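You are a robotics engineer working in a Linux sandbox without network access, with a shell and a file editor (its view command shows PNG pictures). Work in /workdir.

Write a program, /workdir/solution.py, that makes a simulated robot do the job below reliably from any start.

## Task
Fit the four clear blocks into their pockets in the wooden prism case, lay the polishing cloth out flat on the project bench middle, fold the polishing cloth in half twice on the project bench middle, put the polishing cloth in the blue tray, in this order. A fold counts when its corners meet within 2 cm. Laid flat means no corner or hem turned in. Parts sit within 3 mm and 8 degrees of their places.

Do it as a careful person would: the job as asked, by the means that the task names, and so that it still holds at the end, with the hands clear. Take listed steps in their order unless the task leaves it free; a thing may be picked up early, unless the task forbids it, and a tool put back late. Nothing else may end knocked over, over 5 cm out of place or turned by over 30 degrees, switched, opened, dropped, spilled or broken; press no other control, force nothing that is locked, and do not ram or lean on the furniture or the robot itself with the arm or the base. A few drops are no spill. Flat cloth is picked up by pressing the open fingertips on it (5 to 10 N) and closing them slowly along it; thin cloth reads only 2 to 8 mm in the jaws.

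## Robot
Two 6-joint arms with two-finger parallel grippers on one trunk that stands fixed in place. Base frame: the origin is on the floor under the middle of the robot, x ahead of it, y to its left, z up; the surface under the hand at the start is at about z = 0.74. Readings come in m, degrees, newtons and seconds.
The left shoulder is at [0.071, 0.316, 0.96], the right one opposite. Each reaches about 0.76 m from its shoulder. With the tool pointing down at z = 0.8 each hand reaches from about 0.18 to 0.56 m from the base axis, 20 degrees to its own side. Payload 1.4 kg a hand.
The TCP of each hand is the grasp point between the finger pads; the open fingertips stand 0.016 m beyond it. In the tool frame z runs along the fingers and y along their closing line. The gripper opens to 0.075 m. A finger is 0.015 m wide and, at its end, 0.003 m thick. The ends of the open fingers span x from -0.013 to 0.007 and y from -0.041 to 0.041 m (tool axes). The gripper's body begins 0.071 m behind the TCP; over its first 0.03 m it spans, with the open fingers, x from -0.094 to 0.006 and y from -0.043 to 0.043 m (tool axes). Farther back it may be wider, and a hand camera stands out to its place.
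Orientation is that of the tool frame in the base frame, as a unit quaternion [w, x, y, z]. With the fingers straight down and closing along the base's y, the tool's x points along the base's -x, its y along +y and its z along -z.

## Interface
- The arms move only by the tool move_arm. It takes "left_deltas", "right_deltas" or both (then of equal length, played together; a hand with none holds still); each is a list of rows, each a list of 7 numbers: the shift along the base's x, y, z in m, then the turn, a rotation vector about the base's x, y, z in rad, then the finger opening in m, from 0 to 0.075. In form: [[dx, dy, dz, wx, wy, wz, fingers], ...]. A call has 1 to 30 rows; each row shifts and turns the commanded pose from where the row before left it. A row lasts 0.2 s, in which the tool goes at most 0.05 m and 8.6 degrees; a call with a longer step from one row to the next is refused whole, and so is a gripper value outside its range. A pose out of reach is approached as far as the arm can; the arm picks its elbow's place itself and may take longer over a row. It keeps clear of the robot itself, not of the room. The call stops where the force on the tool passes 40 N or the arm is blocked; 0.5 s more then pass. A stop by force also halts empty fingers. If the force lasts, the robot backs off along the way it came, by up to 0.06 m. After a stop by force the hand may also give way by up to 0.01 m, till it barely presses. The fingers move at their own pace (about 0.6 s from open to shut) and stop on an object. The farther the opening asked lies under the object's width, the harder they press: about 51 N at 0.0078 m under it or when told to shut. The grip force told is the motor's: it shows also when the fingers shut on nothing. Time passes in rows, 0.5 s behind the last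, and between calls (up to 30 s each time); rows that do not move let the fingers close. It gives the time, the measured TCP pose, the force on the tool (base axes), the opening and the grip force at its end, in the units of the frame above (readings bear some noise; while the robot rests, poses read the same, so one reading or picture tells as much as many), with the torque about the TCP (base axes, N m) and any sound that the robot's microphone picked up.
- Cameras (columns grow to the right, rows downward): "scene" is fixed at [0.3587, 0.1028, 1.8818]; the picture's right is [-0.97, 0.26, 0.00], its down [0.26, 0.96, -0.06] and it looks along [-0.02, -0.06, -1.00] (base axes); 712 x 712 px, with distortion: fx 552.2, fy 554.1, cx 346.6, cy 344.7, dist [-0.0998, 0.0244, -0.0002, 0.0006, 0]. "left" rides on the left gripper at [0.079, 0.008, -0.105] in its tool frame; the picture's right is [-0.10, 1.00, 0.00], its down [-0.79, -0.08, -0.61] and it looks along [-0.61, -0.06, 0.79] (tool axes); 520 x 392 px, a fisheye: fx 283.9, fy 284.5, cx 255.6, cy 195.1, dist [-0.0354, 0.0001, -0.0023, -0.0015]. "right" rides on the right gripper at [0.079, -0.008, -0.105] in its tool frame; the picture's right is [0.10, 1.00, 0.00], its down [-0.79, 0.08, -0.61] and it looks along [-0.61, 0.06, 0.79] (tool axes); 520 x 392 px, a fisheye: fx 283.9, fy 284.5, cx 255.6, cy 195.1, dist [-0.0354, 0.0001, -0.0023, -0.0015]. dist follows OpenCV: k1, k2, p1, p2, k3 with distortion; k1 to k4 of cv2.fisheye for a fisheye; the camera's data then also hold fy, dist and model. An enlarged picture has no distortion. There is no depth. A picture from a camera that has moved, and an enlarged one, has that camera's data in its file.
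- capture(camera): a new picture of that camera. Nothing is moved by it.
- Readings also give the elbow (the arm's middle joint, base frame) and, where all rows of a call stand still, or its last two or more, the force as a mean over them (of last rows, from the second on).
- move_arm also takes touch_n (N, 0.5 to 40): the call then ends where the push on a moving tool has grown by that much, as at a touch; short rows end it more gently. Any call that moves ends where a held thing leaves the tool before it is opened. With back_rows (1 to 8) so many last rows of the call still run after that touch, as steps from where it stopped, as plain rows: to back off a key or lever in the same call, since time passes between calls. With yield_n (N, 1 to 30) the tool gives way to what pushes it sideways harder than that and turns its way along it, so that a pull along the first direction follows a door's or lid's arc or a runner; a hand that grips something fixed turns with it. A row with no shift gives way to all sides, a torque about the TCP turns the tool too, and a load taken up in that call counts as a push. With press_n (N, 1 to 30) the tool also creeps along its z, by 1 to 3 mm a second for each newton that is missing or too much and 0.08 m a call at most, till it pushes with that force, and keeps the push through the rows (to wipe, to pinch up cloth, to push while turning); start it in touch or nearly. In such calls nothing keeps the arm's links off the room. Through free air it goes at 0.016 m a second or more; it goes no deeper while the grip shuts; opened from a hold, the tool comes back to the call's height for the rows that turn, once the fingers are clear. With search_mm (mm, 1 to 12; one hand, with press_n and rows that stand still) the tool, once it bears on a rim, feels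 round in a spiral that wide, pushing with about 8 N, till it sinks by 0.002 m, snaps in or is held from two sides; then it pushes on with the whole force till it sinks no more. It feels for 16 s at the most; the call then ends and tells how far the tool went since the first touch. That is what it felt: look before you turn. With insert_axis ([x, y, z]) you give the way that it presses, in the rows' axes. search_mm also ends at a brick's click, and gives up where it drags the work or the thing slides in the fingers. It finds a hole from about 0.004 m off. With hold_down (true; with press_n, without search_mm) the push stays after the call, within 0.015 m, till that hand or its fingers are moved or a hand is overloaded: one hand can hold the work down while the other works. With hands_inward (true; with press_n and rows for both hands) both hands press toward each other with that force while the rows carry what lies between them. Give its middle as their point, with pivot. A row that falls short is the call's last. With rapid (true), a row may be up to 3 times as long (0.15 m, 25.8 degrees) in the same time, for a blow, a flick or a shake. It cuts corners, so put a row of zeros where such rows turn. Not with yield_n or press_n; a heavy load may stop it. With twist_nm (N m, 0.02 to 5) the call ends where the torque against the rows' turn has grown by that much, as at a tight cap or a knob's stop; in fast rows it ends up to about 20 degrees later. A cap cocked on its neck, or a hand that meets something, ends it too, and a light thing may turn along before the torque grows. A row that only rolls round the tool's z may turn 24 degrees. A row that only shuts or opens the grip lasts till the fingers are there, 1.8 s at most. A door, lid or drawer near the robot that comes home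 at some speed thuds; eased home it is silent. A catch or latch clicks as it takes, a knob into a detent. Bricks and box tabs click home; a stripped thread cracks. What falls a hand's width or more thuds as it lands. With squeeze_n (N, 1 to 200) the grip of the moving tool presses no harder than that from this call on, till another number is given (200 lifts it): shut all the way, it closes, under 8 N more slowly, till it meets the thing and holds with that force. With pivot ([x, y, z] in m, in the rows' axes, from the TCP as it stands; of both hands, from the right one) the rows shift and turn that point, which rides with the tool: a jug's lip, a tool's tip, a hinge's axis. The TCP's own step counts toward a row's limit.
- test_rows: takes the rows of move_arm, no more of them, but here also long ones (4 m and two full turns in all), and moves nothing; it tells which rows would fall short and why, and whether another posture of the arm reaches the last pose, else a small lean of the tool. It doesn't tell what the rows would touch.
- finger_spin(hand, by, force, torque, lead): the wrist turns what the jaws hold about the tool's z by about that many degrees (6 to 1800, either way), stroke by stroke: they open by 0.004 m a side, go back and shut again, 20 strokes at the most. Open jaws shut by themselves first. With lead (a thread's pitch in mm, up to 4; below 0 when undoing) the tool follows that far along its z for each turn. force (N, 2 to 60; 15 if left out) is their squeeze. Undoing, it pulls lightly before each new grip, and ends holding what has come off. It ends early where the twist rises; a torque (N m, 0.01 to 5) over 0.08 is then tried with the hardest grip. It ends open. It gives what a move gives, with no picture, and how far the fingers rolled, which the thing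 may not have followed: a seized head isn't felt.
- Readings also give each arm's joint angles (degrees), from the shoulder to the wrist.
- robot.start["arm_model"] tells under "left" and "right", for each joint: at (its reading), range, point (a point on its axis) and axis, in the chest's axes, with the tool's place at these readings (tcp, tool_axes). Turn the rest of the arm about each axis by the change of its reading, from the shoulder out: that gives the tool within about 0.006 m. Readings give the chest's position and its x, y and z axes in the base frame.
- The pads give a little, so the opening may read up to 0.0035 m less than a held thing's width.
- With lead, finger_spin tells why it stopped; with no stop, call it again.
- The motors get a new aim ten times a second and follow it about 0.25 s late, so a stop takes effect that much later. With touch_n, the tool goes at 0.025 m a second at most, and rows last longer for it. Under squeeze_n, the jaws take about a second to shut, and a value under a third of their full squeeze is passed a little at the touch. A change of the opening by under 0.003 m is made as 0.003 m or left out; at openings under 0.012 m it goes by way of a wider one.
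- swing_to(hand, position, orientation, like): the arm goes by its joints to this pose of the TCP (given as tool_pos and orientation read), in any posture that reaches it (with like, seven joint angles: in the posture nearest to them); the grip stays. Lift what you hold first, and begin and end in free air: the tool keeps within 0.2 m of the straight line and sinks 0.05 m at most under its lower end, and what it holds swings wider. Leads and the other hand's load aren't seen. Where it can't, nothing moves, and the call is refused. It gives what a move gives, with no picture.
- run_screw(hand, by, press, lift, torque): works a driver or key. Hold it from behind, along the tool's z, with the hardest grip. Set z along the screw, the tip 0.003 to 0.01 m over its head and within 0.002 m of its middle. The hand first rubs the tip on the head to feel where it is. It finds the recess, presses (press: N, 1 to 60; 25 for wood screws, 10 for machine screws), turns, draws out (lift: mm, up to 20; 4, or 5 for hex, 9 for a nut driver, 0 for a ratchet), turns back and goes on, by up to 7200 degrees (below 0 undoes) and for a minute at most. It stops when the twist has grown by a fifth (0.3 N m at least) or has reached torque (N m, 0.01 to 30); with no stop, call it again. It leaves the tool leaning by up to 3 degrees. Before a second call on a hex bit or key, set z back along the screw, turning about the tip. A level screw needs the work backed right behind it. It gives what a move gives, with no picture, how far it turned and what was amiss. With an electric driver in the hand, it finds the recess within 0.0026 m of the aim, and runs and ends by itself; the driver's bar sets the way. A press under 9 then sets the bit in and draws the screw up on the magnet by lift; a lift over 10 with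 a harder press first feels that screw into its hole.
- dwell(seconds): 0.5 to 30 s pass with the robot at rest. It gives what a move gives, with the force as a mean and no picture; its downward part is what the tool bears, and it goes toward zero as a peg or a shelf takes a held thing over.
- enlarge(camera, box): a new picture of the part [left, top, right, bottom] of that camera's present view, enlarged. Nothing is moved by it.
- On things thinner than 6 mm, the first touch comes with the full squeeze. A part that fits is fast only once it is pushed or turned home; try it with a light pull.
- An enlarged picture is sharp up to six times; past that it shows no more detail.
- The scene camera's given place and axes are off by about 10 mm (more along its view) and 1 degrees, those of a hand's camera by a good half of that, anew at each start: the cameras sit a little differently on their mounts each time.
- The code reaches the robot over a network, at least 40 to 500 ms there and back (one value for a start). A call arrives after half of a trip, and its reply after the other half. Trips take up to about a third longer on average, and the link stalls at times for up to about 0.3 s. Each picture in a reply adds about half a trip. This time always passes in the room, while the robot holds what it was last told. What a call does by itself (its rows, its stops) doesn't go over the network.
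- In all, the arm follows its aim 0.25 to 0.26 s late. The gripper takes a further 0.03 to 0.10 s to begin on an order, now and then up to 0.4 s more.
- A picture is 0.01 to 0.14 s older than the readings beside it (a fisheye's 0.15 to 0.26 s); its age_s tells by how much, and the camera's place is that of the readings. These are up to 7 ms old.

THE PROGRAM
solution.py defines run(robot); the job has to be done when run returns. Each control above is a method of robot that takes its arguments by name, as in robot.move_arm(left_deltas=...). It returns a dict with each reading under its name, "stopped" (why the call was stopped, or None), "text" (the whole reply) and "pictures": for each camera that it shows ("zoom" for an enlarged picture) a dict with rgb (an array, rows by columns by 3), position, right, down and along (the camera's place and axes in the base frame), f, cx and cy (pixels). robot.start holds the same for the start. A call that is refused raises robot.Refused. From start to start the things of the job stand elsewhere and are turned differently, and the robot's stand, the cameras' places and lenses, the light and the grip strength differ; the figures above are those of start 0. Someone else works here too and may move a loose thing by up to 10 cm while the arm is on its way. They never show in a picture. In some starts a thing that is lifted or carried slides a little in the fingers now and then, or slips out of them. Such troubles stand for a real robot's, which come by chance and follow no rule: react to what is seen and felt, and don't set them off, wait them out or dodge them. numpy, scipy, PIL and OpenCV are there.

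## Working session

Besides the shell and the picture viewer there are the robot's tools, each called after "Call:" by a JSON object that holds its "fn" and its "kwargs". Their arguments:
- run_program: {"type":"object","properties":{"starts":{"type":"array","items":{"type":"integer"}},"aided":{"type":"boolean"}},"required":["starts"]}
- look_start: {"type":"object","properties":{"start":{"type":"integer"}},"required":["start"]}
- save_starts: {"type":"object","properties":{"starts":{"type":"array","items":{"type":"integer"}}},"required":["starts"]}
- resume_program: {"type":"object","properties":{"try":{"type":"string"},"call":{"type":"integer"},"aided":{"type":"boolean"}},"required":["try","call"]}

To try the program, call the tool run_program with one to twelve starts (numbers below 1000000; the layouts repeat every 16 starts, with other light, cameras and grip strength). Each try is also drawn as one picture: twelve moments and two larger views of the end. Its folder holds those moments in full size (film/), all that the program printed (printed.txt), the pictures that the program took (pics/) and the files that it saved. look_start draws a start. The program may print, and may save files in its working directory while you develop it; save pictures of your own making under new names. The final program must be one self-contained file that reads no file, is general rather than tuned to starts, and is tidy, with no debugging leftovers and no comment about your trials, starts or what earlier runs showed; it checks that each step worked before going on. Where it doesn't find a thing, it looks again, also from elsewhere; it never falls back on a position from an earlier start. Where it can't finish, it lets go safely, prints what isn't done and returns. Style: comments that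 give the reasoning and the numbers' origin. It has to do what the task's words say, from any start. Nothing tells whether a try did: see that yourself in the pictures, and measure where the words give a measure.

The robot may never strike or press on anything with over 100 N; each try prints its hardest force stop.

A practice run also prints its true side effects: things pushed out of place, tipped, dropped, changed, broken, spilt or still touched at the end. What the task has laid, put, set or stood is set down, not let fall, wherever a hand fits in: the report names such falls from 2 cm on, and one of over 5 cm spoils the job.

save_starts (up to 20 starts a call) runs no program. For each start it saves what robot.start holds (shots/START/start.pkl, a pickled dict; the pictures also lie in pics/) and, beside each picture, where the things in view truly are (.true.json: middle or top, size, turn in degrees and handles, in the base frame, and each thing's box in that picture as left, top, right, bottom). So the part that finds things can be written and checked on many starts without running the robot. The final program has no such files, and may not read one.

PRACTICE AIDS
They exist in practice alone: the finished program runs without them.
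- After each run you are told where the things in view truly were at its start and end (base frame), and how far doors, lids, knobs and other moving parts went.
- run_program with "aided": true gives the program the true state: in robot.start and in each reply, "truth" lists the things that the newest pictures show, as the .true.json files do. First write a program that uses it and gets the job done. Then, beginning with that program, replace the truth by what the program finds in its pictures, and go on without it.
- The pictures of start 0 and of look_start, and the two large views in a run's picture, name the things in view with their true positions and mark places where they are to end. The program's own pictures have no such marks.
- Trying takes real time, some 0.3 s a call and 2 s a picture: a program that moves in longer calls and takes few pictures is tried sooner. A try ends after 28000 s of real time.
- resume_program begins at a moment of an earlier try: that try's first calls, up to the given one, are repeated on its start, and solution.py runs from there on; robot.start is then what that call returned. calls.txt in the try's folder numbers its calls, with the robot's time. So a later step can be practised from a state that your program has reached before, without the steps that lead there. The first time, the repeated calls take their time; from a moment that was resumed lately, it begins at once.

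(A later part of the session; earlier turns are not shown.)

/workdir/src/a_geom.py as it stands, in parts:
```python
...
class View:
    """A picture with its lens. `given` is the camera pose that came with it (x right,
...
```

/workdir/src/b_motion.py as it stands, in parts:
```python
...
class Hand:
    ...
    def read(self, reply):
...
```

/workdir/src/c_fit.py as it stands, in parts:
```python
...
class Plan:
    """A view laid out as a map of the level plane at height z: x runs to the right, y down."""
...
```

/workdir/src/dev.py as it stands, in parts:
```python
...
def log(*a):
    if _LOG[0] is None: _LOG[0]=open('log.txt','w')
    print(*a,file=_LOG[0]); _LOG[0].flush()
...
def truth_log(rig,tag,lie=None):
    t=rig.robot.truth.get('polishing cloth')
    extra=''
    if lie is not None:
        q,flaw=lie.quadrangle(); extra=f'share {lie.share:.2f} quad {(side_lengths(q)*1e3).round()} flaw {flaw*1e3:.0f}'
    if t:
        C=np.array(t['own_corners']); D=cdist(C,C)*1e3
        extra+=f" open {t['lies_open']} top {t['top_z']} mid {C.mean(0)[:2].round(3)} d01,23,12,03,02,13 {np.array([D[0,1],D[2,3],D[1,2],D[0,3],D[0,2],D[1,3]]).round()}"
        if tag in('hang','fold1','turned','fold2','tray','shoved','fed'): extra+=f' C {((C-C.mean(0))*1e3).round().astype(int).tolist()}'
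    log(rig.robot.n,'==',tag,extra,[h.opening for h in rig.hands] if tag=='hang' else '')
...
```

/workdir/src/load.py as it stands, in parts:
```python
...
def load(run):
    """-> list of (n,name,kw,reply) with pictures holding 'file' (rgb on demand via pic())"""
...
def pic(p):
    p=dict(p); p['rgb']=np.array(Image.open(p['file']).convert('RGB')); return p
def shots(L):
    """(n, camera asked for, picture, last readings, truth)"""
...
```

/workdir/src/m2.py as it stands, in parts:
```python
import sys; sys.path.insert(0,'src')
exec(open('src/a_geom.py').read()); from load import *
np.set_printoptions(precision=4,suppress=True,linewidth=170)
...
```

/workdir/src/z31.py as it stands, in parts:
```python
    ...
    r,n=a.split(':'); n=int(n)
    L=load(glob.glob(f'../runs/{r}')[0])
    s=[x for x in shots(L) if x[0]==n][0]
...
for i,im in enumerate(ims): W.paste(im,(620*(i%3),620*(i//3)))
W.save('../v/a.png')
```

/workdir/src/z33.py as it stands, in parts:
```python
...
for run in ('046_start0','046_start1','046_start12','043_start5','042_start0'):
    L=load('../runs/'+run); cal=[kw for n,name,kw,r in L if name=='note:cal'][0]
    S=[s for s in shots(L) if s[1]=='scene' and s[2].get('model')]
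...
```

```bash
cd /workdir; cat src/g_plan.py; cat src/h_setup.py
```

```text
# ---------------------------------------------------------------------------
# Planning how to take a block and where to put it
# ---------------------------------------------------------------------------

PAD = vec(0.0004, 0, 0.009)     # the middle of the pad's last 14 mm (tool axes)
EVEN_LEAN = 18 * DEG            # at this lean the wedge of a finger stands symmetric
CARRY_HEIGHT = 0.046            # over the blocks on the board, and low enough for a slip to do no harm
# A seated block stands 11 mm deep in the foam; the fingertips keep 2.5 mm over that.
TIP_LEVEL = -BLOCK_HEIGHT / 2 + 0.0135

# For each block: the heading of a closing line, a point on it midway between the jaws, the width
# there, and a cost for how poorly it holds. The half-round's corners come last.
JAW_LINES = {
    "triangle": [(a, along(a) * 0.0075, 0.045, 0.0) for a in vec(90, 210, 330) * DEG],
    "half-round": [(90 * DEG, EY * 0.002, 0.028, 0.0), (0.0, EY * -0.0105, 0.056, 4.0)],
    "oblong": [(90 * DEG, np.zeros(3), 0.028, 0.0), (0.0, np.zeros(3), 0.056, 0.3)],
    "round": [(a, np.zeros(3), 0.0373, 0.0) for a in np.arange(11.25, 180, 22.5) * DEG],
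}

Grasp = namedtuple("Grasp", "tool width cost seats")    # tool: in the block's frame; seats: leaves its foot free
Move = namedtuple("Move", "cost grasp opening goal seats")


@functools.cache
def grasps_for(name):
    """All ways to hold a block. The jaws may turn to any angle about their closing line."""
    # Each line: its direction, middle, width and cost, and a direction in which the fingertips are to
    # end at a given level.
    lines = [(along(angle), middle, width, cost, EZ, TIP_LEVEL) for angle, middle, width, cost in JAW_LINES[name]]
    # To turn over a block that lies on its side: by its ends at half height, or by its two bases.
    if name == "half-round":
        lines.append((EX, np.zeros(3), 0.056, 2.0, EY, -0.0108))
    else:
        lines += [(axis, middle, width, cost + 0.5, None, None) for axis, middle, width, cost, _, _ in lines]
    lines.append((EZ, np.zeros(3), BLOCK_HEIGHT, 3.0, None, None))
    grasps = []
    for axis, middle, width, cost, up, level in lines:
        for y, angle in itertools.product((axis, -axis), np.arange(0, 360, 6) * DEG):
            z = turn(y * angle) @ (EX if axis is EZ else -EZ)
            R = np.array([np.cross(y, z), y, z]).T
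            tool = pose(R, middle - R @ PAD)
            if up is not None:
                tool = shifted(tool, up * (level - (apply(tool, FINGER[:4]) @ up).min()))
            if up is None or z @ up < -0.65:
                grasps.append(Grasp(tool, width, cost, up is EZ))
    return grasps


def way_out(T):
    """Upward, as nearly as that keeps the jaws in the planes of what they straddle."""
    return unit(EZ - T[:3, 1] * T[2, 1])


def lowest_of(name, T):
    return apply(T, BLOCKS[name].corners)[:, 2].min()


def pose_cost(room, hand, T, opening, ignore):
    """How awkward it is to come down to the tool pose T with this opening; infinite if it can't be."""
    if T[2, 2] > -0.45:
        return math.inf
    above = shifted(T, way_out(T) * 0.04)
    slack = min(spare(hand.joints(T)), spare(hand.joints(above)))
    if slack < 2 * DEG:
        return math.inf
    fingers = finger_points(opening)
    tips = room.clearance(apply(T, fingers), ignore)
    if tips < 0.0003:
        return math.inf
    tips = min(tips + 0.004, room.clearance(apply(between(T, above, 0.3), fingers), ignore))
    body = room.body_clearance(hand, T)
    if tips < 0.001 or body < 0.005 or self_clearance(hand.joints(T)) < 0:
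        return math.inf
    lean = math.atan2(-T[2, 0], -T[2, 2])
    return (((lean - EVEN_LEAN / 2) / (25 * DEG)) ** 2 + max(0, 1 - slack / (15 * DEG)) * 1.5
            + max(0, 1 - body / 0.025) * 2 + max(0, 1 - tips / 0.004) + (T[2, 1] / 0.5) ** 2)


class Planner:
    """Chooses moves for one block, given where everything is now."""

    def __init__(self, room, hand, name):
        self.room, self.hand, self.name, self.known = room, hand, name, {}

    def cost(self, T, opening):
        key = (np.round(T[:3] * 2000).astype(int).tobytes(), round(opening, 4))
            self.known[key] = pose_cost(self.room, self.hand, T, opening, (self.name,))

    def picks(self, block, grasps):
        """(cost, grasp, opening) for the grasps that can take the block where it lies; the jaws
        come down 8 mm wide of it on each side, or 4 mm where it is tight."""
        found = []
        for grasp in grasps:
            for extra, surcharge in ((0.016, 0.0), (0.008, 1.0)):
                cost = self.cost(block @ grasp.tool, grasp.width + extra)
                if cost < math.inf:
                    found.append((cost + grasp.cost + surcharge, grasp, grasp.width + extra))
                    break
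        return sorted(found, key=lambda pick: pick[0])

    def seatings(self, grasp, pocket):
        """(cost, the block's pose) for each way round in which this grasp can seat it."""
        count = SYMMETRY[self.name]
        goals = [pocket @ pose(turn(EZ * 2 * math.pi * i / count)) for i in range(count)]
        costs = [(self.cost(goal @ grasp.tool, grasp.width + 0.006), goal) for goal in goals]
        return [(cost, goal) for cost, goal in costs if cost < math.inf]

    def roll_cost(self, A, B):
        return abs(self.hand.joints(A)[5] - self.hand.joints(B)[5]) / (180 * DEG)

    def direct_moves(self, block, pocket):
        grasps = [grasp for grasp in grasps_for(self.name) if grasp.seats]
        return sorted((Move(cost + seating + self.roll_cost(block @ grasp.tool, goal @ grasp.tool), grasp, opening, goal, True)
                       for cost, grasp, opening in self.picks(block, grasps)
                       for seating, goal in self.seatings(grasp, pocket)), key=lambda move: move.cost)

    def free_spots(self, near):
        """Level places for a block, well clear of all else and in easy reach, on the board or the bench."""
        room, spots = self.room, []
        for x, y in itertools.product(np.arange(room.front + 0.06, room.front + 0.42, 0.02), np.arange(0.15, room.left - 0.1, 0.02)):
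            on_board = room.within("board", vec(x, y, 0)) > 0.03
            spot = vec(x, y, BENCH_Z + BOARD_HEIGHT * on_board)
            ring = at_height(np.r_[arc(0.035, 0, 315, 7), [[0, 0]]], 0.005) + spot
            space = room.clearance(ring, (self.name, "board") if on_board else (self.name,), bench=False)
            if space > 0.012:
                reach = np.linalg.norm(spot[:2] - self.hand.shoulder[:2])
                spots.append((((reach - 0.38) / 0.1) ** 2 + np.linalg.norm(spot - near) * 3 + (0.03 - space) * 60, spot))
        chosen = []
        for cost, spot in sorted(spots, key=lambda item: item[0]):
            if len(chosen) < 5 and all(np.linalg.norm(spot - other) > 0.06 for _, other in chosen):
                chosen.append((cost, spot))
        return chosen

    def seating_grasps(self, pocket):
        """(cost, grasp) for the grasps that can seat the block, the best first."""
        return sorted(((min(cost for cost, _ in found) + grasp.cost, grasp) for grasp in grasps_for(self.name)
                       if grasp.seats for found in [self.seatings(grasp, pocket)] if found), key=lambda item: item[0])

    def detours(self, block, pocket, picks):
        """Moves that lay the block flat somewhere from where another grasp can seat it. A block that
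        is turned over may be let go on its edge up to 30 degrees short: it then settles by itself."""
        seating = self.seating_grasps(pocket)[:12]
        tilts = [np.eye(3)]
        if block[2, 2] < 0.7:
            down = block[:3, :3].T @ -EZ
            tilts += [turn(unit(np.cross(down, -EZ)) * angle) for angle in vec(10, 20, 30) * DEG]
        moves = []
        for (spot_cost, spot), yaw in itertools.product(self.free_spots(block[:3, 3]), np.arange(0, 360, 30) * DEG):
            flat = level_pose(spot[0], spot[1], spot[2] + BLOCK_HEIGHT / 2, yaw)
            onward = min((cost + self.cost(flat @ grasp.tool, grasp.width + 0.016) for cost, grasp in seating), default=math.inf)
            for tilt, flip in itertools.product(tilts if onward < math.inf else [], (0, 1) if len(tilts) > 1 else (0,)):
                turned = turn(EY * math.pi * flip)
                goal = pose(flat[:3, :3] @ (turned @ tilt.T if flip else tilt), flat[:3, 3])
                goal = raised(goal, spot[2] - lowest_of(self.name, goal))
                for cost, grasp, opening in picks:
                    cost += self.cost(goal @ grasp.tool, grasp.width + 0.008) + (1 - tilt[2, 2]) * 12
                    if cost < math.inf:
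                        cost += self.roll_cost(block @ grasp.tool, goal @ grasp.tool)
                        moves.append(Move(cost + onward + spot_cost + 1, grasp, opening, goal, False))
        return sorted(moves, key=lambda move: move.cost)

    def moves(self, block, pocket):
        """The moves that bring the block nearer to its pocket, the best first."""
        moves = self.direct_moves(block, pocket)
        if not moves or moves[0].cost > 4.5:
            picks = self.picks(block, grasps_for(self.name))
            moves += self.detours(block, pocket, picks[:40] if block[2, 2] < 0.7 else picks[:8])
        return sorted(moves, key=lambda move: move.cost)


# ---------------------------------------------------------------------------
# Getting to know the place
# ---------------------------------------------------------------------------

CASE = CaseShape()
CLOTH_RED = 0.21      # the cloth's redness is 0.43 over the bench's, the sheen on its folds' 0.25, the board's 0.13
THING_NAMES = {CASE: "case", TRAY: "tray", BOARD: "board"}


def blobs_in(mask, least, step):
    """The mask's separate parts of at least this area (m2), the largest first."""
    labels, count = ndimage.label(mask)
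    areas = np.bincount(labels.ravel())[1:] * step ** 2
    return [labels == i + 1 for i in np.argsort(-areas) if areas[i] >= least]


def hull_of(points):
    """The anticlockwise convex outline of level points, without its finest corners."""
    hull = cv2.convexHull(np.asarray(points[:, :2], np.float32))
    return cv2.approxPolyDP(hull, 0.002, True)[:, 0].astype(float)


class Place:
    """The robot at its bench: travel through free air, and what the scene camera tells."""

    def __init__(self, rig):
        self.rig = rig
        front, left = find_bench_corner(rig.scene)
        self.room = Room(front, left - 0.04)        # before calibration the wall may be 4 cm nearer

    def travel(self, hand, T, grip=None):
        """Takes a hand to T through free air; says whether it got there."""
        way = free_way(self.room, hand, hand.aim, T)
        return self.rig.play({hand: way}, None if grip is None else {hand: grip}) is None

    def park(self, board_in_view=False):
        """Takes both hands to their resting poses, the right one first if the left is to turn inward."""
        goals = {hand: resting_pose(hand, board_in_view and hand is self.rig.left) for hand in self.rig.hands[::-1]}
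        for attempt in range(3):
            ways = {hand: free_way(self.room, hand, hand.aim, T) for hand, T in goals.items()
                    if np.linalg.norm(gap(hand.aim, T)[:3]) > 0.03}
            if attempt or board_in_view:
                for hand, way in ways.items():
                    self.rig.play({hand: way})
            elif ways:
                self.rig.play(ways)

    def bench_map(self, view, z=BENCH_Z + 0.02):
        """The bench within the arms' reach, as a map, with its log colours less the bare bench's."""
        room = self.room
        plan = Plan(view, (room.front - 0.04, room.left - 1.2), (room.front + 0.66, room.left), 0.002, z)
        logs = np.log(cv2.GaussianBlur(plan.rgb, (0, 0), 1) + 8)
        plan.bare = np.median(logs[plan.seen & (plan.xy[..., 0] > room.front + 0.03)], 0)
        plan.logs = logs - plan.bare
        return plan

    def find(self, shape, view=None):
        """The case, tray or board by the scene camera: its pose and an enlarged view, or None."""
        view, room = view or self.rig.look(), self.room
        yaws = np.arange(0, {CASE: 360, TRAY: 90, BOARD: 180}[shape], 6) * DEG
        roughs = search_for(view, shape, (room.front - 0.08, room.left - 1.25), (room.front + 0.66, room.left + 0.04), yaws)
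        T = max((fit_shape(shape, rough, [view], (0.01, 0.006, 0.004), LEVEL) for rough in roughs[:3]), key=lambda fit: fit[1])[0]
        zoom = self.rig.look(None, ball(T[:3, 3], shape.radius + 0.025))
        T, share = sight(zoom, shape, T, 0.02)
        log('find', THING_NAMES[shape], T[:3, 3], yaw_of(T) / DEG, share)
        return (T, zoom) if share > 0.4 else None

    def enter(self, shape, T):
        """Notes where the case, tray or board stands."""
        T = level_pose(*T[:2, 3], BENCH_Z, yaw_of(T))
        self.room.things[THING_NAMES[shape]] = (CASE.box if shape is CASE else shape, T)
        return T

    def pose_of(self, shape):
        return self.room.things[THING_NAMES[shape]][1]

    def study(self, shape, visits):
        """Sightings of a thing for the calibration; `visits` lists (hand, how many views, from how far).
        They are taken again if the thing was moved meanwhile."""
        found = self.find(shape) or self.find(shape)
        for _ in range(3):
            if not found:
                break
            T, view = found
            sightings = [(None, view, shape, inverse(view.T) @ T)]
            T = self.enter(shape, T)
            for hand, count, distances in visits:
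                poses = viewpoints_round(self.room, hand, T[:3, 3], distances)
                for outlook in spread_out(hand, poses, count) if poses else []:
                    self.travel(hand, outlook)
                    view = self.rig.look(hand)
                    seen, share = sight(view, shape, T, 0.06)
                    if share > 0.6:
                        sightings.append((hand, view, shape, inverse(view.T) @ seen))
                self.park()
            found = self.find(shape)
            if found and np.linalg.norm((found[0] - T)[:2, 3]) < 0.003:
                return sightings
        raise Trouble(f"the {THING_NAMES[shape]} can't be made out")

    def get_ready(self):
        rig, sightings = self.rig, []
        self.park()
        for shape, visits in ((TRAY, [(rig.right, 6, (0.3, 0.38)), (rig.left, 3, (0.32, 0.42))]),
                              (CASE, [(rig.left, 7, (0.24, 0.3))])):
            sightings += self.study(shape, visits)
            things = {shape: self.pose_of(shape) for _, _, shape, _ in sightings}
            errors = calibrate(rig, things, sightings)
            log('calibrated', len(sightings), (errors * 1e3).round(1))
            for thing, T in things.items():
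                self.enter(thing, T)
            self.room.front, self.room.left = find_bench_corner(rig.look())

    def survey(self):
        """With the arms out of the way, notes all that stands on the bench. Gives the bench's map."""
        self.park(board_in_view=True)
        view, things = self.rig.look(), self.room.things
        for shape, name in THING_NAMES.items():
            if name in things and fit_shape(shape, things[name][1], [view], (0.003,), LEVEL * 1e-4)[1] > 0.55:
                continue        # it is where it was
            found = self.find(shape, view)
            if found:
                self.enter(shape, found[0])
        plan = self.bench_map(view)
        red, green, blue = plan.logs.transpose(2, 0, 1)
        plan.taken = plan.covered(apply(self.pose_of(TRAY), at_height(widened(TRAY.outline, 0.006), 0)))
        case = plan.covered(apply(self.pose_of(CASE), at_height(widened(CASE.box.outline, 0.006), 0)))
        x, y = (plan.xy - (self.room.front, self.room.left)).transpose(2, 0, 1)
        grey = ndimage.binary_closing(red < -0.22, iterations=3)
        # The cloth is far redder than the bench, and the shirt beside the wall far bluer.
        # The grey tub stands in the far right corner, and goes on where the shelves hide it.
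        for name, mask, height, onward in (("cloth", red - green > CLOTH_RED, 0.075, 0), ("shirt", blue - red > 0.55, 0.09, 0),
                                           ("tub", grey & (abs(x - 0.41) < 0.08) & (abs(y + 0.97) < 0.17), 0.13, 0.15)):
            things.pop(name, None)
            for blob in blobs_in(ndimage.binary_opening(mask & ~plan.taken & ~case, iterations=2), 0.001, plan.step)[:1]:
                outline = hull_of(np.r_[plan.xy[blob], plan.xy[blob] + (onward, 0)])
                things[name] = Prism(outline - outline.mean(0), 0, height), level_pose(*outline.mean(0), BENCH_Z, 0)
                plan.taken |= ndimage.binary_dilation(plan.covered(outline), iterations=5)
        return plan
```

```bash
cd /workdir/src; cat z31.py; cat > z41.py <<'EOF'
# plan views of cloth at given calls, contrast enhanced, with true corners: z41.py RUN:n ...
import sys,cv2; from load import *
exec(open('a_geom.py').read())
tiles=[]; cache={}
for a in sys.argv[1:]:
    run,n=a.split(':'); n=int(n)
    if run not in cache: cache[run]=load('../runs/'+run)
    L=cache[run]; cal=[kw for m,name,kw,r in L if name=='note:cal'][-1]
    s=[s for s in shots(L) if s[0]<=n and s[1]=='scene'][-1]
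    v=View(pic(s[2])); v.T=np.array(cal['scene']); C=np.array(s[4]['polishing cloth']['own_corners'])
    def red(rgb): return np.log((rgb[...,0]+8)/(rgb[...,1]+8))
    P=Plan(v,(0.1,-0.5),(0.8,0.6),0.002,0.745); m=(red(P.rgb)>0.33)&P.seen; c=np.median(P.xy[m],0)
    h=float(os.environ.get('H',0.14)); P=Plan(v,c-h,c+h,h*2/480,0.745); g=P.rgb[...,0].astype(float); m=red(P.rgb)>0.33
    g=np.log(cv2.GaussianBlur(g,(0,0),1.0)+5); g=np.clip(128+(g-np.median(g[m]))*500,0,255).astype(np.uint8)
    im=np.dstack([g]*3); im[~m]=(im[~m]*0.3+np.array([0,40,90])).astype(np.uint8)
    for i,p in enumerate(C):
        u=((p[:2]-P.low)/P.step).astype(int); cv2.circle(im,(int(u[0]),int(u[1])),2,(255,0,0),-1); cv2.putText(im,str(i),(int(u[0])+4,int(u[1])),0,0.4,(255,255,0))
    cv2.putText(im,a,(2,12),0,0.45,(255,255,255)); tiles.append(cv2.resize(im,(480,480)))
k=int(os.environ.get('COLS',3))
while len(tiles)%k: tiles.append(tiles[0]*0)
Image.fromarray(np.vstack([np.hstack(tiles[i:i+k]) for i in range(0,len(tiles),k)])).save('../v/a.png')
EOF
python3 z41.py 060_start4:424 060_start6:703 060_start11:418 060_start9:533 060_start4:456 060_start9:567
```

```text
import sys,glob,numpy as np
from load import *
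from PIL import Image
ims=[]
for a in sys.argv[1:]:
    r,n=a.split(':'); n=int(n)
    L=load(glob.glob(f'../runs/{r}')[0])
    s=[x for x in shots(L) if x[0]==n][0]
    im=Image.open(s[2]['file']).convert('RGB'); print(im.size); ims.append(im.resize((620,620)))
W=Image.new('RGB',(620*min(3,len(ims)),620*((len(ims)+2)//3)))
for i,im in enumerate(ims): W.paste(im,(620*(i%3),620*(i//3)))
W.save('../v/a.png')Traceback (most recent call last):
  File "/workdir/src/z41.py", line 12, in <module>
    P=Plan(v,(0.1,-0.5),(0.8,0.6),0.002,0.745); m=(red(P.rgb)>0.33)&P.seen; c=np.median(P.xy[m],0)
      ^^^^
NameError: name 'Plan' is not defined
```

View /workdir/v/a.png

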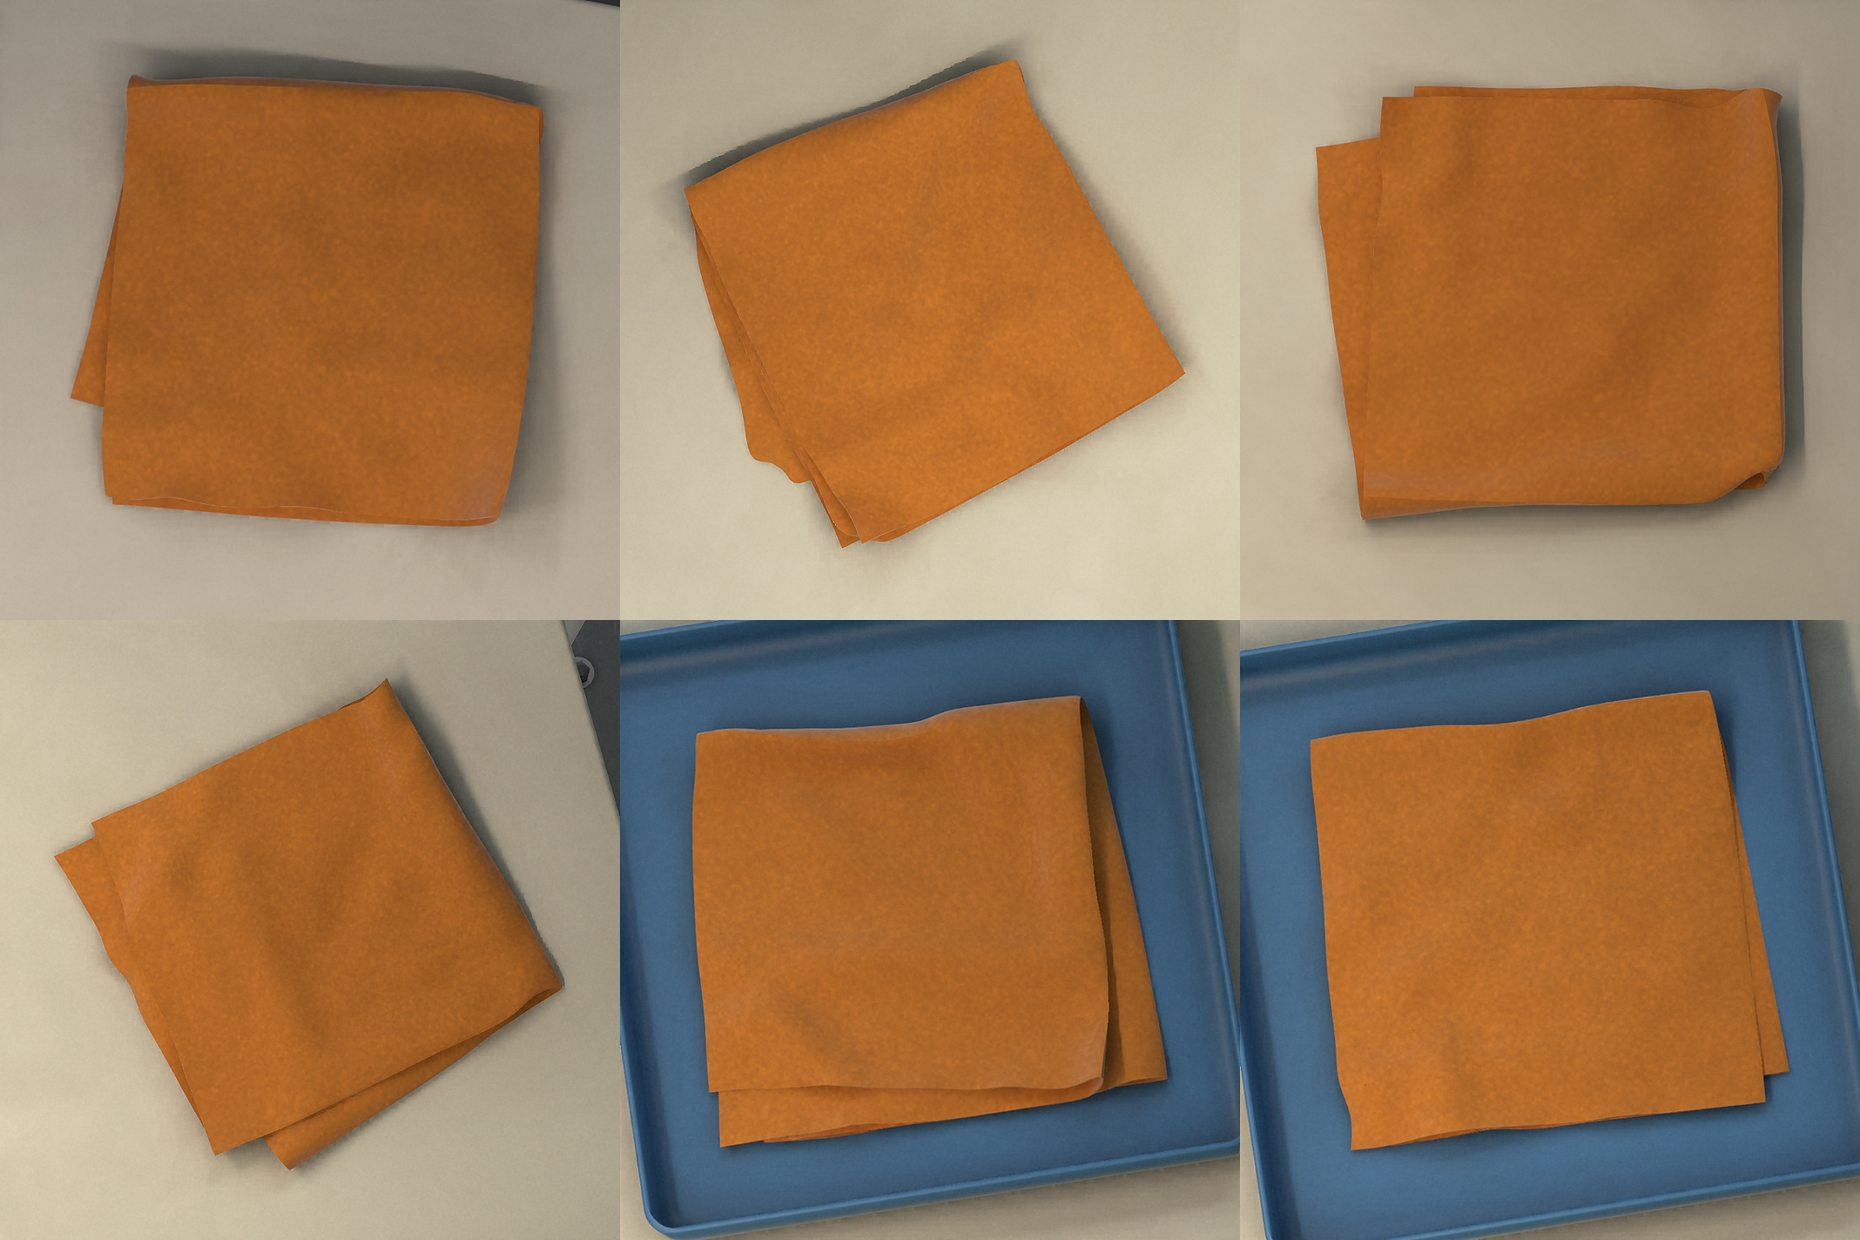

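```bash
cd /workdir/src; sed -i "s/^exec(open('a_geom.py').read())/exec(''.join(open(f).read() for f in ('a_geom.py','b_motion.py','c_fit.py')))/" z41.py; python3 z41.py 060_start4:424 060_start6:703 060_start11:418 060_start9:533 060_start4:456 060_start9:567
```

```text
(no output)
```

View /workdir/v/a.png

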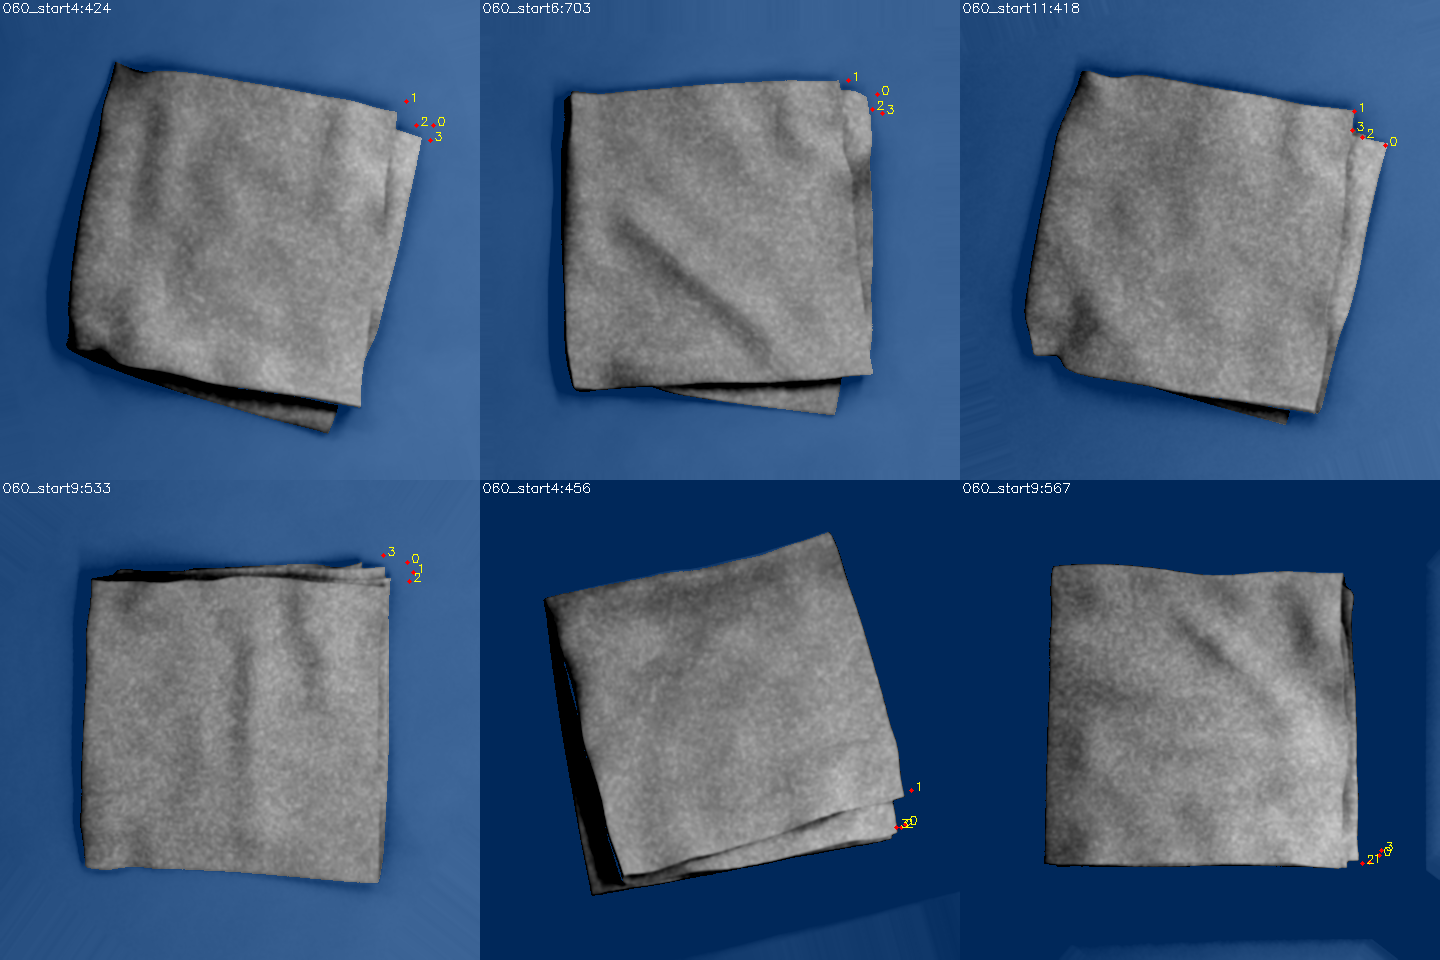

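```bash
cd /workdir; for s in 9 4 6 11; do echo "=== $s"; awk '/== turned/{p=1} p{print} /== fold2/{exit}' runs/060_start$s/log.txt | grep -v -E "strayed|miss|crept" | cut -c1-210; done; echo; awk '/== shoved/{p=1} p{print}' runs/060_start11/log.txt | cut -c1-200 | grep -v "^find";  awk '/== shoved/{p=1} p{print}' runs/060_start0/log.txt | cut -c1-200 | grep -v "^find"| head -24
```

```text
=== 9
517 == turned share 0.50 quad [175. 341. 175. 355.] flaw 3 open 0.5 top 0.75 mid [0.462 0.068] d01,23,12,03,02,13 [346. 345.   3.   2. 345. 347.] C [[-171, -26, 2], [172, 25, -3], [170, 23, -1], [-172, -24, 2]]
 fold 5.0 Lay(middle=array([0.41  , 0.1578, 0.74  ]), heading=1.5707963267948966, way=1, roll=0.5585053606381855, run=0.22) [(99, 40), (99, -20)]
   522 right shut [-0.  -3.1 -4.1 -0.6  0.4 -0.6] F [-0.63 -1.71 16.96] 0.0021 55.8 [101.  39.]
   522 left shut [ 2.6  2.5 -0.6  1.2  0.4  0.2] F [-0.69  1.52 19.23] 0.008 8.2 [ 99. -20.]
   up [0.0021, 0.0021]
    524 up [0.0021, 0.0021] [[-140, -96, 5], [168, -92, 1], [163, -95, 3], [-138, -93, 5]] [308. 302.   6.   3. 303. 306.]
    526 hang [0.0021, 0.0021] [[3, -88, 15], [43, -85, 19], [48, -79, 24], [-20, -79, 22]] [40. 68.  9. 26. 47. 63.]
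533 == fold2 share 0.26 quad [170. 175. 186. 179.] flaw 4 open 0.26 top 0.759 mid [0.53  0.075] d01,23,12,03,02,13 [ 7. 22.  8. 15. 14. 20.] C [[2, -3, -4], [5, 3, -2], [3, 8, 4], [-12, -7, 0]] 
=== 4
409 == turned share 0.52 quad [178. 358. 175. 358.] flaw 4 open 0.51 top 0.753 mid [ 0.448 -0.003] d01,23,12,03,02,13 [  9.   6. 350. 352. 356. 346.] C [[176, 27, -2], [170, 26, 5], [-176, -29, 0], [-172, -25, 
 fold 6.5 Lay(middle=array([0.41, 0.09, 0.74]), heading=1.7453292519943295, way=1, roll=0.5585053606381855, run=0.22) [(99, 30), (279, 35)]
   413 right shut [-2.2 -1.7  0.2 -0.7  0.  -0.3] F [ 0.02 -0.53 17.87] 0.0047 6.3 [99. 28.]
   413 left shut [-3.1  0.8  0.8  0.2  0.8 -0.2] F [-0.23 -0.31 17.62] 0.0066 13.4 [-81.  35.]
   up [0.0026, 0.0021]
    415 up [0.0026, 0.0021] [[157, -91, 1], [146, -92, 8], [-156, -82, 3], [-152, -80, 1]] [ 13.   5. 302. 309. 313. 298.]
    417 hang [0.0026, 0.0021] [[13, -72, 10], [25, -85, 29], [1, -75, 11], [4, -69, 8]] [26.  8. 31. 10. 12. 34.]
424 == fold2 share 0.27 quad [173. 190. 197. 177.] flaw 14 open 0.27 top 0.762 mid [0.528 0.03 ] d01,23,12,03,02,13 [22. 12. 17.  9. 10. 28.] C [[7, 1, -1], [-9, -13, 5], [-3, 1, -2], [5, 10, -2]] 
=== 6
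686 == turned share 0.51 quad [176. 350. 175. 350.] flaw 4 open 0.5 top 0.751 mid [0.449 0.057] d01,23,12,03,02,13 [ 10.   6. 347. 346. 352. 341.] C [[174, 28, -2], [168, 28, 6], [-174, -28, -2], [-168, -27, -2
 fold 10.0 Lay(middle=array([0.41  , 0.1438, 0.74  ]), heading=1.5707963267948966, way=1, roll=0.5585053606381855, run=0.22) [(98, 30), (98, -20)]
  STOP pinch stopped in row 13 (left hand): the held thing left the tool; the commanded pose is now the measured one
   692 right shut [ 0.7 -2.   0.2 -1.3 -0.3 -0.2] F [ 0.4 -0.8 18.7] 0.0029 38.8 [98. 30.]
   692 left shut [-1.4 -0.5  0.9 -0.2  0.2 -0. ] F [-1.   0.7 20.3] 0.0022 55.2 [ 98. -24.]
   up [0.0029, 0.0022]
    694 up [0.0029, 0.0022] [[169, -84, 1], [157, -86, 8], [-147, -80, 1], [-145, -82, 1]] [ 14.   2. 304. 314. 316. 302.]
    696 hang [0.0025, 0.0022] [[8, -79, 5], [17, -89, 26], [2, -67, 4], [6, -74, 1]] [25.  9. 35.  7. 13. 31.]
703 == fold2 share 0.27 quad [181. 200. 181. 167.] flaw 22 open 0.26 top 0.755 mid [0.518 0.066] d01,23,12,03,02,13 [20.  6. 23. 11.  9. 28.] C [[4, -3, -2], [-13, -11, 5], [1, 6, -2], [7, 8, -2]] 
=== 11
393 == turned share 0.51 quad [175. 359. 173. 356.] flaw 2 open 0.51 top 0.75 mid [ 0.452 -0.04 ] d01,23,12,03,02,13 [  9.   6. 352. 352. 358. 346.] C [[178, 25, -2], [172, 22, 4], [-178, -24, 0], [-172, -24, -
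 fold 2.8 Lay(middle=array([0.41  , 0.0505, 0.74  ]), heading=1.7453292519943295, way=1, roll=0.5585053606381855, run=0.22) [(97, 25), (277, 35)]
   397 right shut [-2.3 -1.  -0.7 -0.5  0.3  0.1] F [-0.43 -0.13 18.11] 0.002 55.2 [97. 25.]
   397 left shut [-2.6 -2.8 -2.8 -0.6  0.7  0.2] F [-0.3   0.57 18.22] 0.0016 46.1 [-83.  37.]
   up [0.002, 0.0016]
    399 up [0.002, 0.0016] [[167, -74, 1], [161, -75, 7], [-159, -89, 2], [-157, -89, 1]] [  9.   2. 320. 324. 326. 318.]
403 == turned share 0.47 quad [168. 329. 174. 341.] flaw 8 open 0.47 top 0.761 mid [ 0.475 -0.043] d01,23,12,03,02,13 [  9.   6. 321. 322. 327. 315.] C [[160, 35, -2], [154, 33, 4], [-160, -34, -1], [-154, -35,
 fold 3.0 Lay(middle=array([0.41  , 0.0505, 0.74  ]), heading=1.7453292519943295, way=1, roll=0.5585053606381855, run=0.22) [(102, 25), (282, 40)]
   407 right shut [-0.6 -0.2 -0.7 -0.5 -0.1  0.1] F [-0.45 -0.05 17.86] 0.0031 54.8 [102.  25.]
   407 left shut [-4.5 -1.  -2.9 -0.7  1.3  0.1] F [-0.9   0.37 18.26] 0.0078 20.9 [-78.  39.]
   up [0.0031, 0.0023]
    409 up [0.0031, 0.0023] [[149, -88, 1], [131, -97, 8], [-152, -75, 2], [-143, -79, 1]] [ 21.   9. 283. 292. 301. 275.]
    411 hang [0.0027, 0.0023] [[6, -65, 13], [15, -82, 35], [-8, -68, 14], [1, -70, 26]] [29. 15. 34. 14. 14. 21.]
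418 == fold2 share 0.27 quad [170. 189. 189. 182.] flaw 16 open 0.27 top 0.761 mid [ 0.516 -0.01 ] d01,23,12,03,02,13 [28.  7. 17. 21. 14. 13.] C [[13, 8, -2], [-5, -12, 5], [0, 4, -2], [-6, 0, -1]] 

441 == shoved share 0.27 quad [174. 191. 185. 179.] flaw 14 open 0.27 top 0.763 mid [0.504 0.107] d01,23,12,03,02,13 [25.  7. 14. 21. 14. 11.] C [[-4, 14, -2], [8, -6, 6], [-2, 0, -2], [-1, -7, -1]] 
  beyond 315
   miss [-2.1  0.1 -2.3  0.2 -0.1  0. ]
   446 right shut [-4.  -1.2 -0.5 -0.   0.6  0.3] F [-0.75 -0.5  12.83] 0.0016 55.3 [-8.  0.]
   up [0.0016]
451 == tray share 0.26 quad [169. 179. 200. 167.] flaw 20 open 0.26 top 0.772 mid [0.516 0.103] d01,23,12,03,02,13 [36.  7. 36.  8.  2. 29.] C [[-3, 10, -2], [11, -22, 5], [-5, 9, -2], [-4, 2, -2]] 
  beyond 311
   miss [-2.1 -0.3 -2.8  0.2  0.1  0.2]
   456 right shut [ 0.4  1.9 -0.5  0.9 -0.2  0.1] F [-0.23  0.09 13.1 ] 0.0027 19.4 [-10.   0.]
   up [0.0023]
463 == tray share 0.27 quad [164. 177. 200. 188.] flaw 16 open 0.27 top 0.781 mid [ 0.482 -0.236] d01,23,12,03,02,13 [49. 17. 61.  6. 12. 47.] C [[-5, 9, -1], [21, -33, 2], [-7, 21, -2], [-8, 4, -1]] 
  beyond -17
   tray grip 0.0027 [-0.33  0.24  0.59]
end 477 2159.895430803299
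649 == shoved share 0.28 quad [174. 196. 195. 191.] flaw 29 open 0.29 top 0.764 mid [0.558 0.069] d01,23,12,03,02,13 [24. 70. 38. 64. 32. 87.] C [[13, -4, 0], [24, -25, 0], [-14, -21, 0], [-22, 49, 2]
  beyond 323
   miss [-1.7 -2.2 -3.6 -0.3  0.3 -0.3]
   654 right shut [ 1.2  2.1  0.2  0.2 -0.2 -0.2] F [ 0.51 -0.7  13.76] 0.0054 10.1 [-16.   0.]
   up [0.0017]
659 == tray share 0.28 quad [171. 186. 199. 191.] flaw 29 open 0.28 top 0.763 mid [0.558 0.068] d01,23,12,03,02,13 [22. 71. 38. 67. 34. 88.] C [[15, -5, 0], [23, -25, 0], [-14, -21, 0], [-24, 49, 2]] 
  beyond 322
   miss [ 1.9 -0.  -1.1 -0.1 -0.5 -0.3]
   664 right shut [ 1.4  0.1  0.4 -0.1 -0.  -0.4] F [-0.42 -1.06 13.4 ] 0.0017 50.9 [-14.   0.]
   up [0.0017]
669 == tray share 0.28 quad [173. 193. 197. 187.] flaw 34 open 0.28 top 0.762 mid [0.559 0.07 ] d01,23,12,03,02,13 [18. 71. 39. 69. 33. 87.] C [[15, -7, 0], [24, -23, 0], [-15, -21, 0], [-25, 49, 1]] 
  beyond 323
   miss [-0.4 -0.2 -2.7 -0.   0.2 -0.2]
   674 right shut [-0.8  0.7  0.1  0.5  0.2 -0. ] F [-0.92 -0.49 12.98] 0.0017 51.0 [-14.   0.]
   up [0.0017]
679 == tray share 0.27 quad [169. 194. 197. 187.] flaw 35 open 0.28 top 0.765 mid [0.559 0.068] d01,23,12,03,02,13 [15. 71. 39. 72. 32. 87.] C [[15, -10, 0], [24, -22, 0], [-15, -20, 0], [-24, 50, 1]]
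  beyond 323
   miss [ 2.   1.5 -1.8  0.3 -0.3 -0.4]
   684 right shut [ 4.3  5.  -0.2  1.2 -0.5 -0.1] F [-0.72 -0.08 12.21] 0.0064 8.6 [-15.   0.]
   up [0.0019]
689 == tray share 0.28 quad [170. 214. 194. 183.] flaw 53 open 0.28 top 0.767 mid [0.559 0.066] d01,23,12,03,02,13 [13. 70. 38. 74. 29. 87.] C [[14, -12, 0], [24, -21, -1], [-14, -18, -1], [-25, 51, 0
  beyond 321
   miss [ 1.3  0.8 -1.8 -0.  -0.2 -0.5]
   694 right shut [ 4.2  5.9 -0.1  1.5 -0.7 -0.3] F [ 0.49  0.36 13.61] 0.0052 8.7 [-15.   0.]
```

```bash
cd /workdir; cat runs/052_start0/calls.txt | tail -32 | cut -c1-120; grep "==" runs/052_start0/log.txt runs/054_start0/log.txt | cut -c1-250; cd src; python3 z41.py 052_start0:20; cat e38b.py | head -60
```

```text
111 313.2 s enlarge
112 323.0 s move_arm
113 325.2 s move_arm
114 329.5 s move_arm
115 335.7 s move_arm
116 337.5 s move_arm
117 337.7 s capture
118 342.2 s move_arm
119 342.4 s capture
120 348.2 s move_arm
121 348.4 s capture
122 356.9 s move_arm
123 358.7 s move_arm
124 362.7 s move_arm
125 366.4 s move_arm
126 366.6 s capture
127 367.0 s enlarge
128 372.5 s move_arm
129 372.6 s capture
130 373.9 s move_arm
131 377.4 s move_arm
132 381.0 s move_arm
133 381.2 s capture
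134 382.8 s move_arm
135 385.9 s move_arm
136 386.1 s capture
137 387.4 s move_arm
138 390.6 s move_arm
139 390.7 s capture
140 396.3 s move_arm
141 396.5 s capture
142 396.9 s enlarge
runs/052_start0/log.txt:4 == turned share 0.50 quad [173. 349. 174. 353.] flaw 4 open 0.49 top 0.755 mid [ 0.453 -0.04 ] d01,23,12,03,02,13 [ 13.  10. 345. 341. 351. 335.] C [[-173, -26, 8], [-166, -29, -3], [174, 28, -2], [164, 28, -1]] 
runs/052_start0/log.txt:20 == fold2 share 0.27 quad [184. 182. 181. 175.] flaw 13 open 0.26 top 0.763 mid [ 0.483 -0.032] d01,23,12,03,02,13 [18. 19. 20.  7. 23. 20.] C [[-10, 1, 0], [4, 12, 0], [12, -6, 0], [-7, -5, 2]] 
runs/052_start0/log.txt:35 == fold2 share 0.27 quad [174. 185. 183. 181.] flaw 12 open 0.27 top 0.762 mid [ 0.484 -0.028] d01,23,12,03,02,13 [17. 19. 19.  7. 23. 20.] C [[-10, 0, 0], [4, 11, 0], [13, -6, 0], [-7, -6, 2]] 
runs/054_start0/log.txt:4 == turned share 0.27 quad [175. 185. 183. 180.] flaw 12 open 0.27 top 0.762 mid [ 0.484 -0.028] d01,23,12,03,02,13 [17. 19. 19.  7. 23. 20.] C [[-10, 0, 0], [4, 11, 0], [13, -6, 0], [-7, -6, 2]] 
runs/054_start0/log.txt:31 == fold2 share 0.27 quad [174. 187. 183. 181.] flaw 13 open 0.27 top 0.757 mid [ 0.476 -0.022] d01,23,12,03,02,13 [18. 21. 19.  6. 21. 23.] C [[-8, 0, -1], [6, 12, -1], [12, -6, -1], [-9, -5, 2]] 

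class Z(ClothJob):
    def true_corners(self, picture=True):
        if picture: self.rig.look(self.right)
        return np.array(self.rig.robot.truth['polishing cloth']['own_corners']) + self.offset

    def zlog(self, tag, picture=True):
        C = self.true_corners(picture); D = cdist(C, C) * 1e3; m = C.mean(0) * vec(1, 1, 0) + BENCH_Z * EZ
        log('   ', self.rig.robot.n, tag, [h.opening for h in (self.right, self.left)], (m[:2] * 1e3).round(), ((C - m) * 1e3).round().astype(int).tolist(),
            np.array([D[0,1],D[2,3],D[1,2],D[0,3],D[0,2],D[1,3]]).round(), 'top', self.rig.robot.truth['polishing cloth']['top_z'])
        return C

    def begin(self, tag):
        self.tag = tag; lie = self.look()
        C = np.array(self.rig.robot.truth['polishing cloth']['own_corners'])
        q = lie.quadrangle()[0]
        self.offset = at_height([(q[cdist(C[:, :2], q).argmin(1)] - C[:, :2]).mean(0)], 0)[0]; log('offset', self.offset)
        return lie

    def mfold(self, lie, pinch, lays, direction=105 * DEG, last_roll=None, spread=0.0):
        ends = halving_line(lie.quadrangle()[0], direction)
        self.facing_play = 8 * DEG
        def way(lay):
            st = self.fold_way(ends, pinch, lay)
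            for k, s in enumerate(st[1:]):
                for h in s:
                    s[h] = s[h]._replace(tip=s[h].tip + along(s[h].facing) * h.sign * spread / 2)
            return st
        (strain, stations), chosen = min(((self.steady(way(lay)), lay) for lay in lays), key=lambda o: o[0][0])
        log(' fold', round(strain, 1), pinch, chosen, [(round(g.facing / DEG), round(g.lean / DEG)) for g in stations[0].values()])
        poses = self.poses_for(stations[0])[1]
        self.rig.robot.note('pair', G=list(poses.values()))
        self.hover(poses, pinch.span)
        self.pinch(poses, pinch.force); fold_log(self.rig, 'up', poses)
        self.lead(*stations[1:4]); fold_log(self.rig, 'hang', {h: h.aim for h in poses})
        self.lead(*stations[4:]); fold_log(self.rig, 'down', {h: h.aim for h in poses})
        self.let_go(*poses, span=0.026)
        self.tag = 'fold2'
        return self.look()

    def landings(self, lie, pinch, y, plans, direction=105 * DEG, leans=(30, 35)):
        """plans: (name, way, [(x, z, roll)])"""
        ends = halving_line(lie.quadrangle()[0], direction); R, L = self.right, self.left
        middle, angle = (ends[0] + ends[1]) / 2, heading(ends[1] - ends[0]); span = np.linalg.norm(ends[1] - ends[0]) - 2 * pinch.inset
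        def station(point, z, angle, roll):
            return {R: Goal(point + EZ * z - along(angle) * span / 2, angle, -roll * DEG, leans[0] * DEG), L: Goal(point + EZ * z + along(angle) * span / 2, angle + math.pi, roll * DEG, leans[1] * DEG)}
        self.facing_play = 8 * DEG
        poses = self.poses_for(station(middle, 0, angle, 0))[1]
        self.hover(poses, pinch.span)
        self.pinch(poses, pinch.force); fold_log(self.rig, 'up', poses)
        for k in range(4):
            jammed = [h for h in poses if h.opening > 0.005]
            if not jammed: break
            for h in jammed:
                T = shifted(poses[h], poses[h][:3, 1] * (0.004, -0.004, 0, 0)[k] + EZ * 0.003); wide = (0.018, 0.018, 0.026, 0.034)[k]
                way = line(h.aim, T, rows=2) + [h.pressing(T, 3)] * 9
                self.rig.play({h: way}, {h: np.r_[0, 0, 0, wide, wide, wide, np.linspace(wide, 0, 4)[1:], 0, 0]})
                log('  reshut', h.side, h.opening)
                self.follow({h: line(h.aim, T, rows=2) + [raised(poses[h], 0.012)]})
            fold_log(self.rig, 'up again', poses)
```

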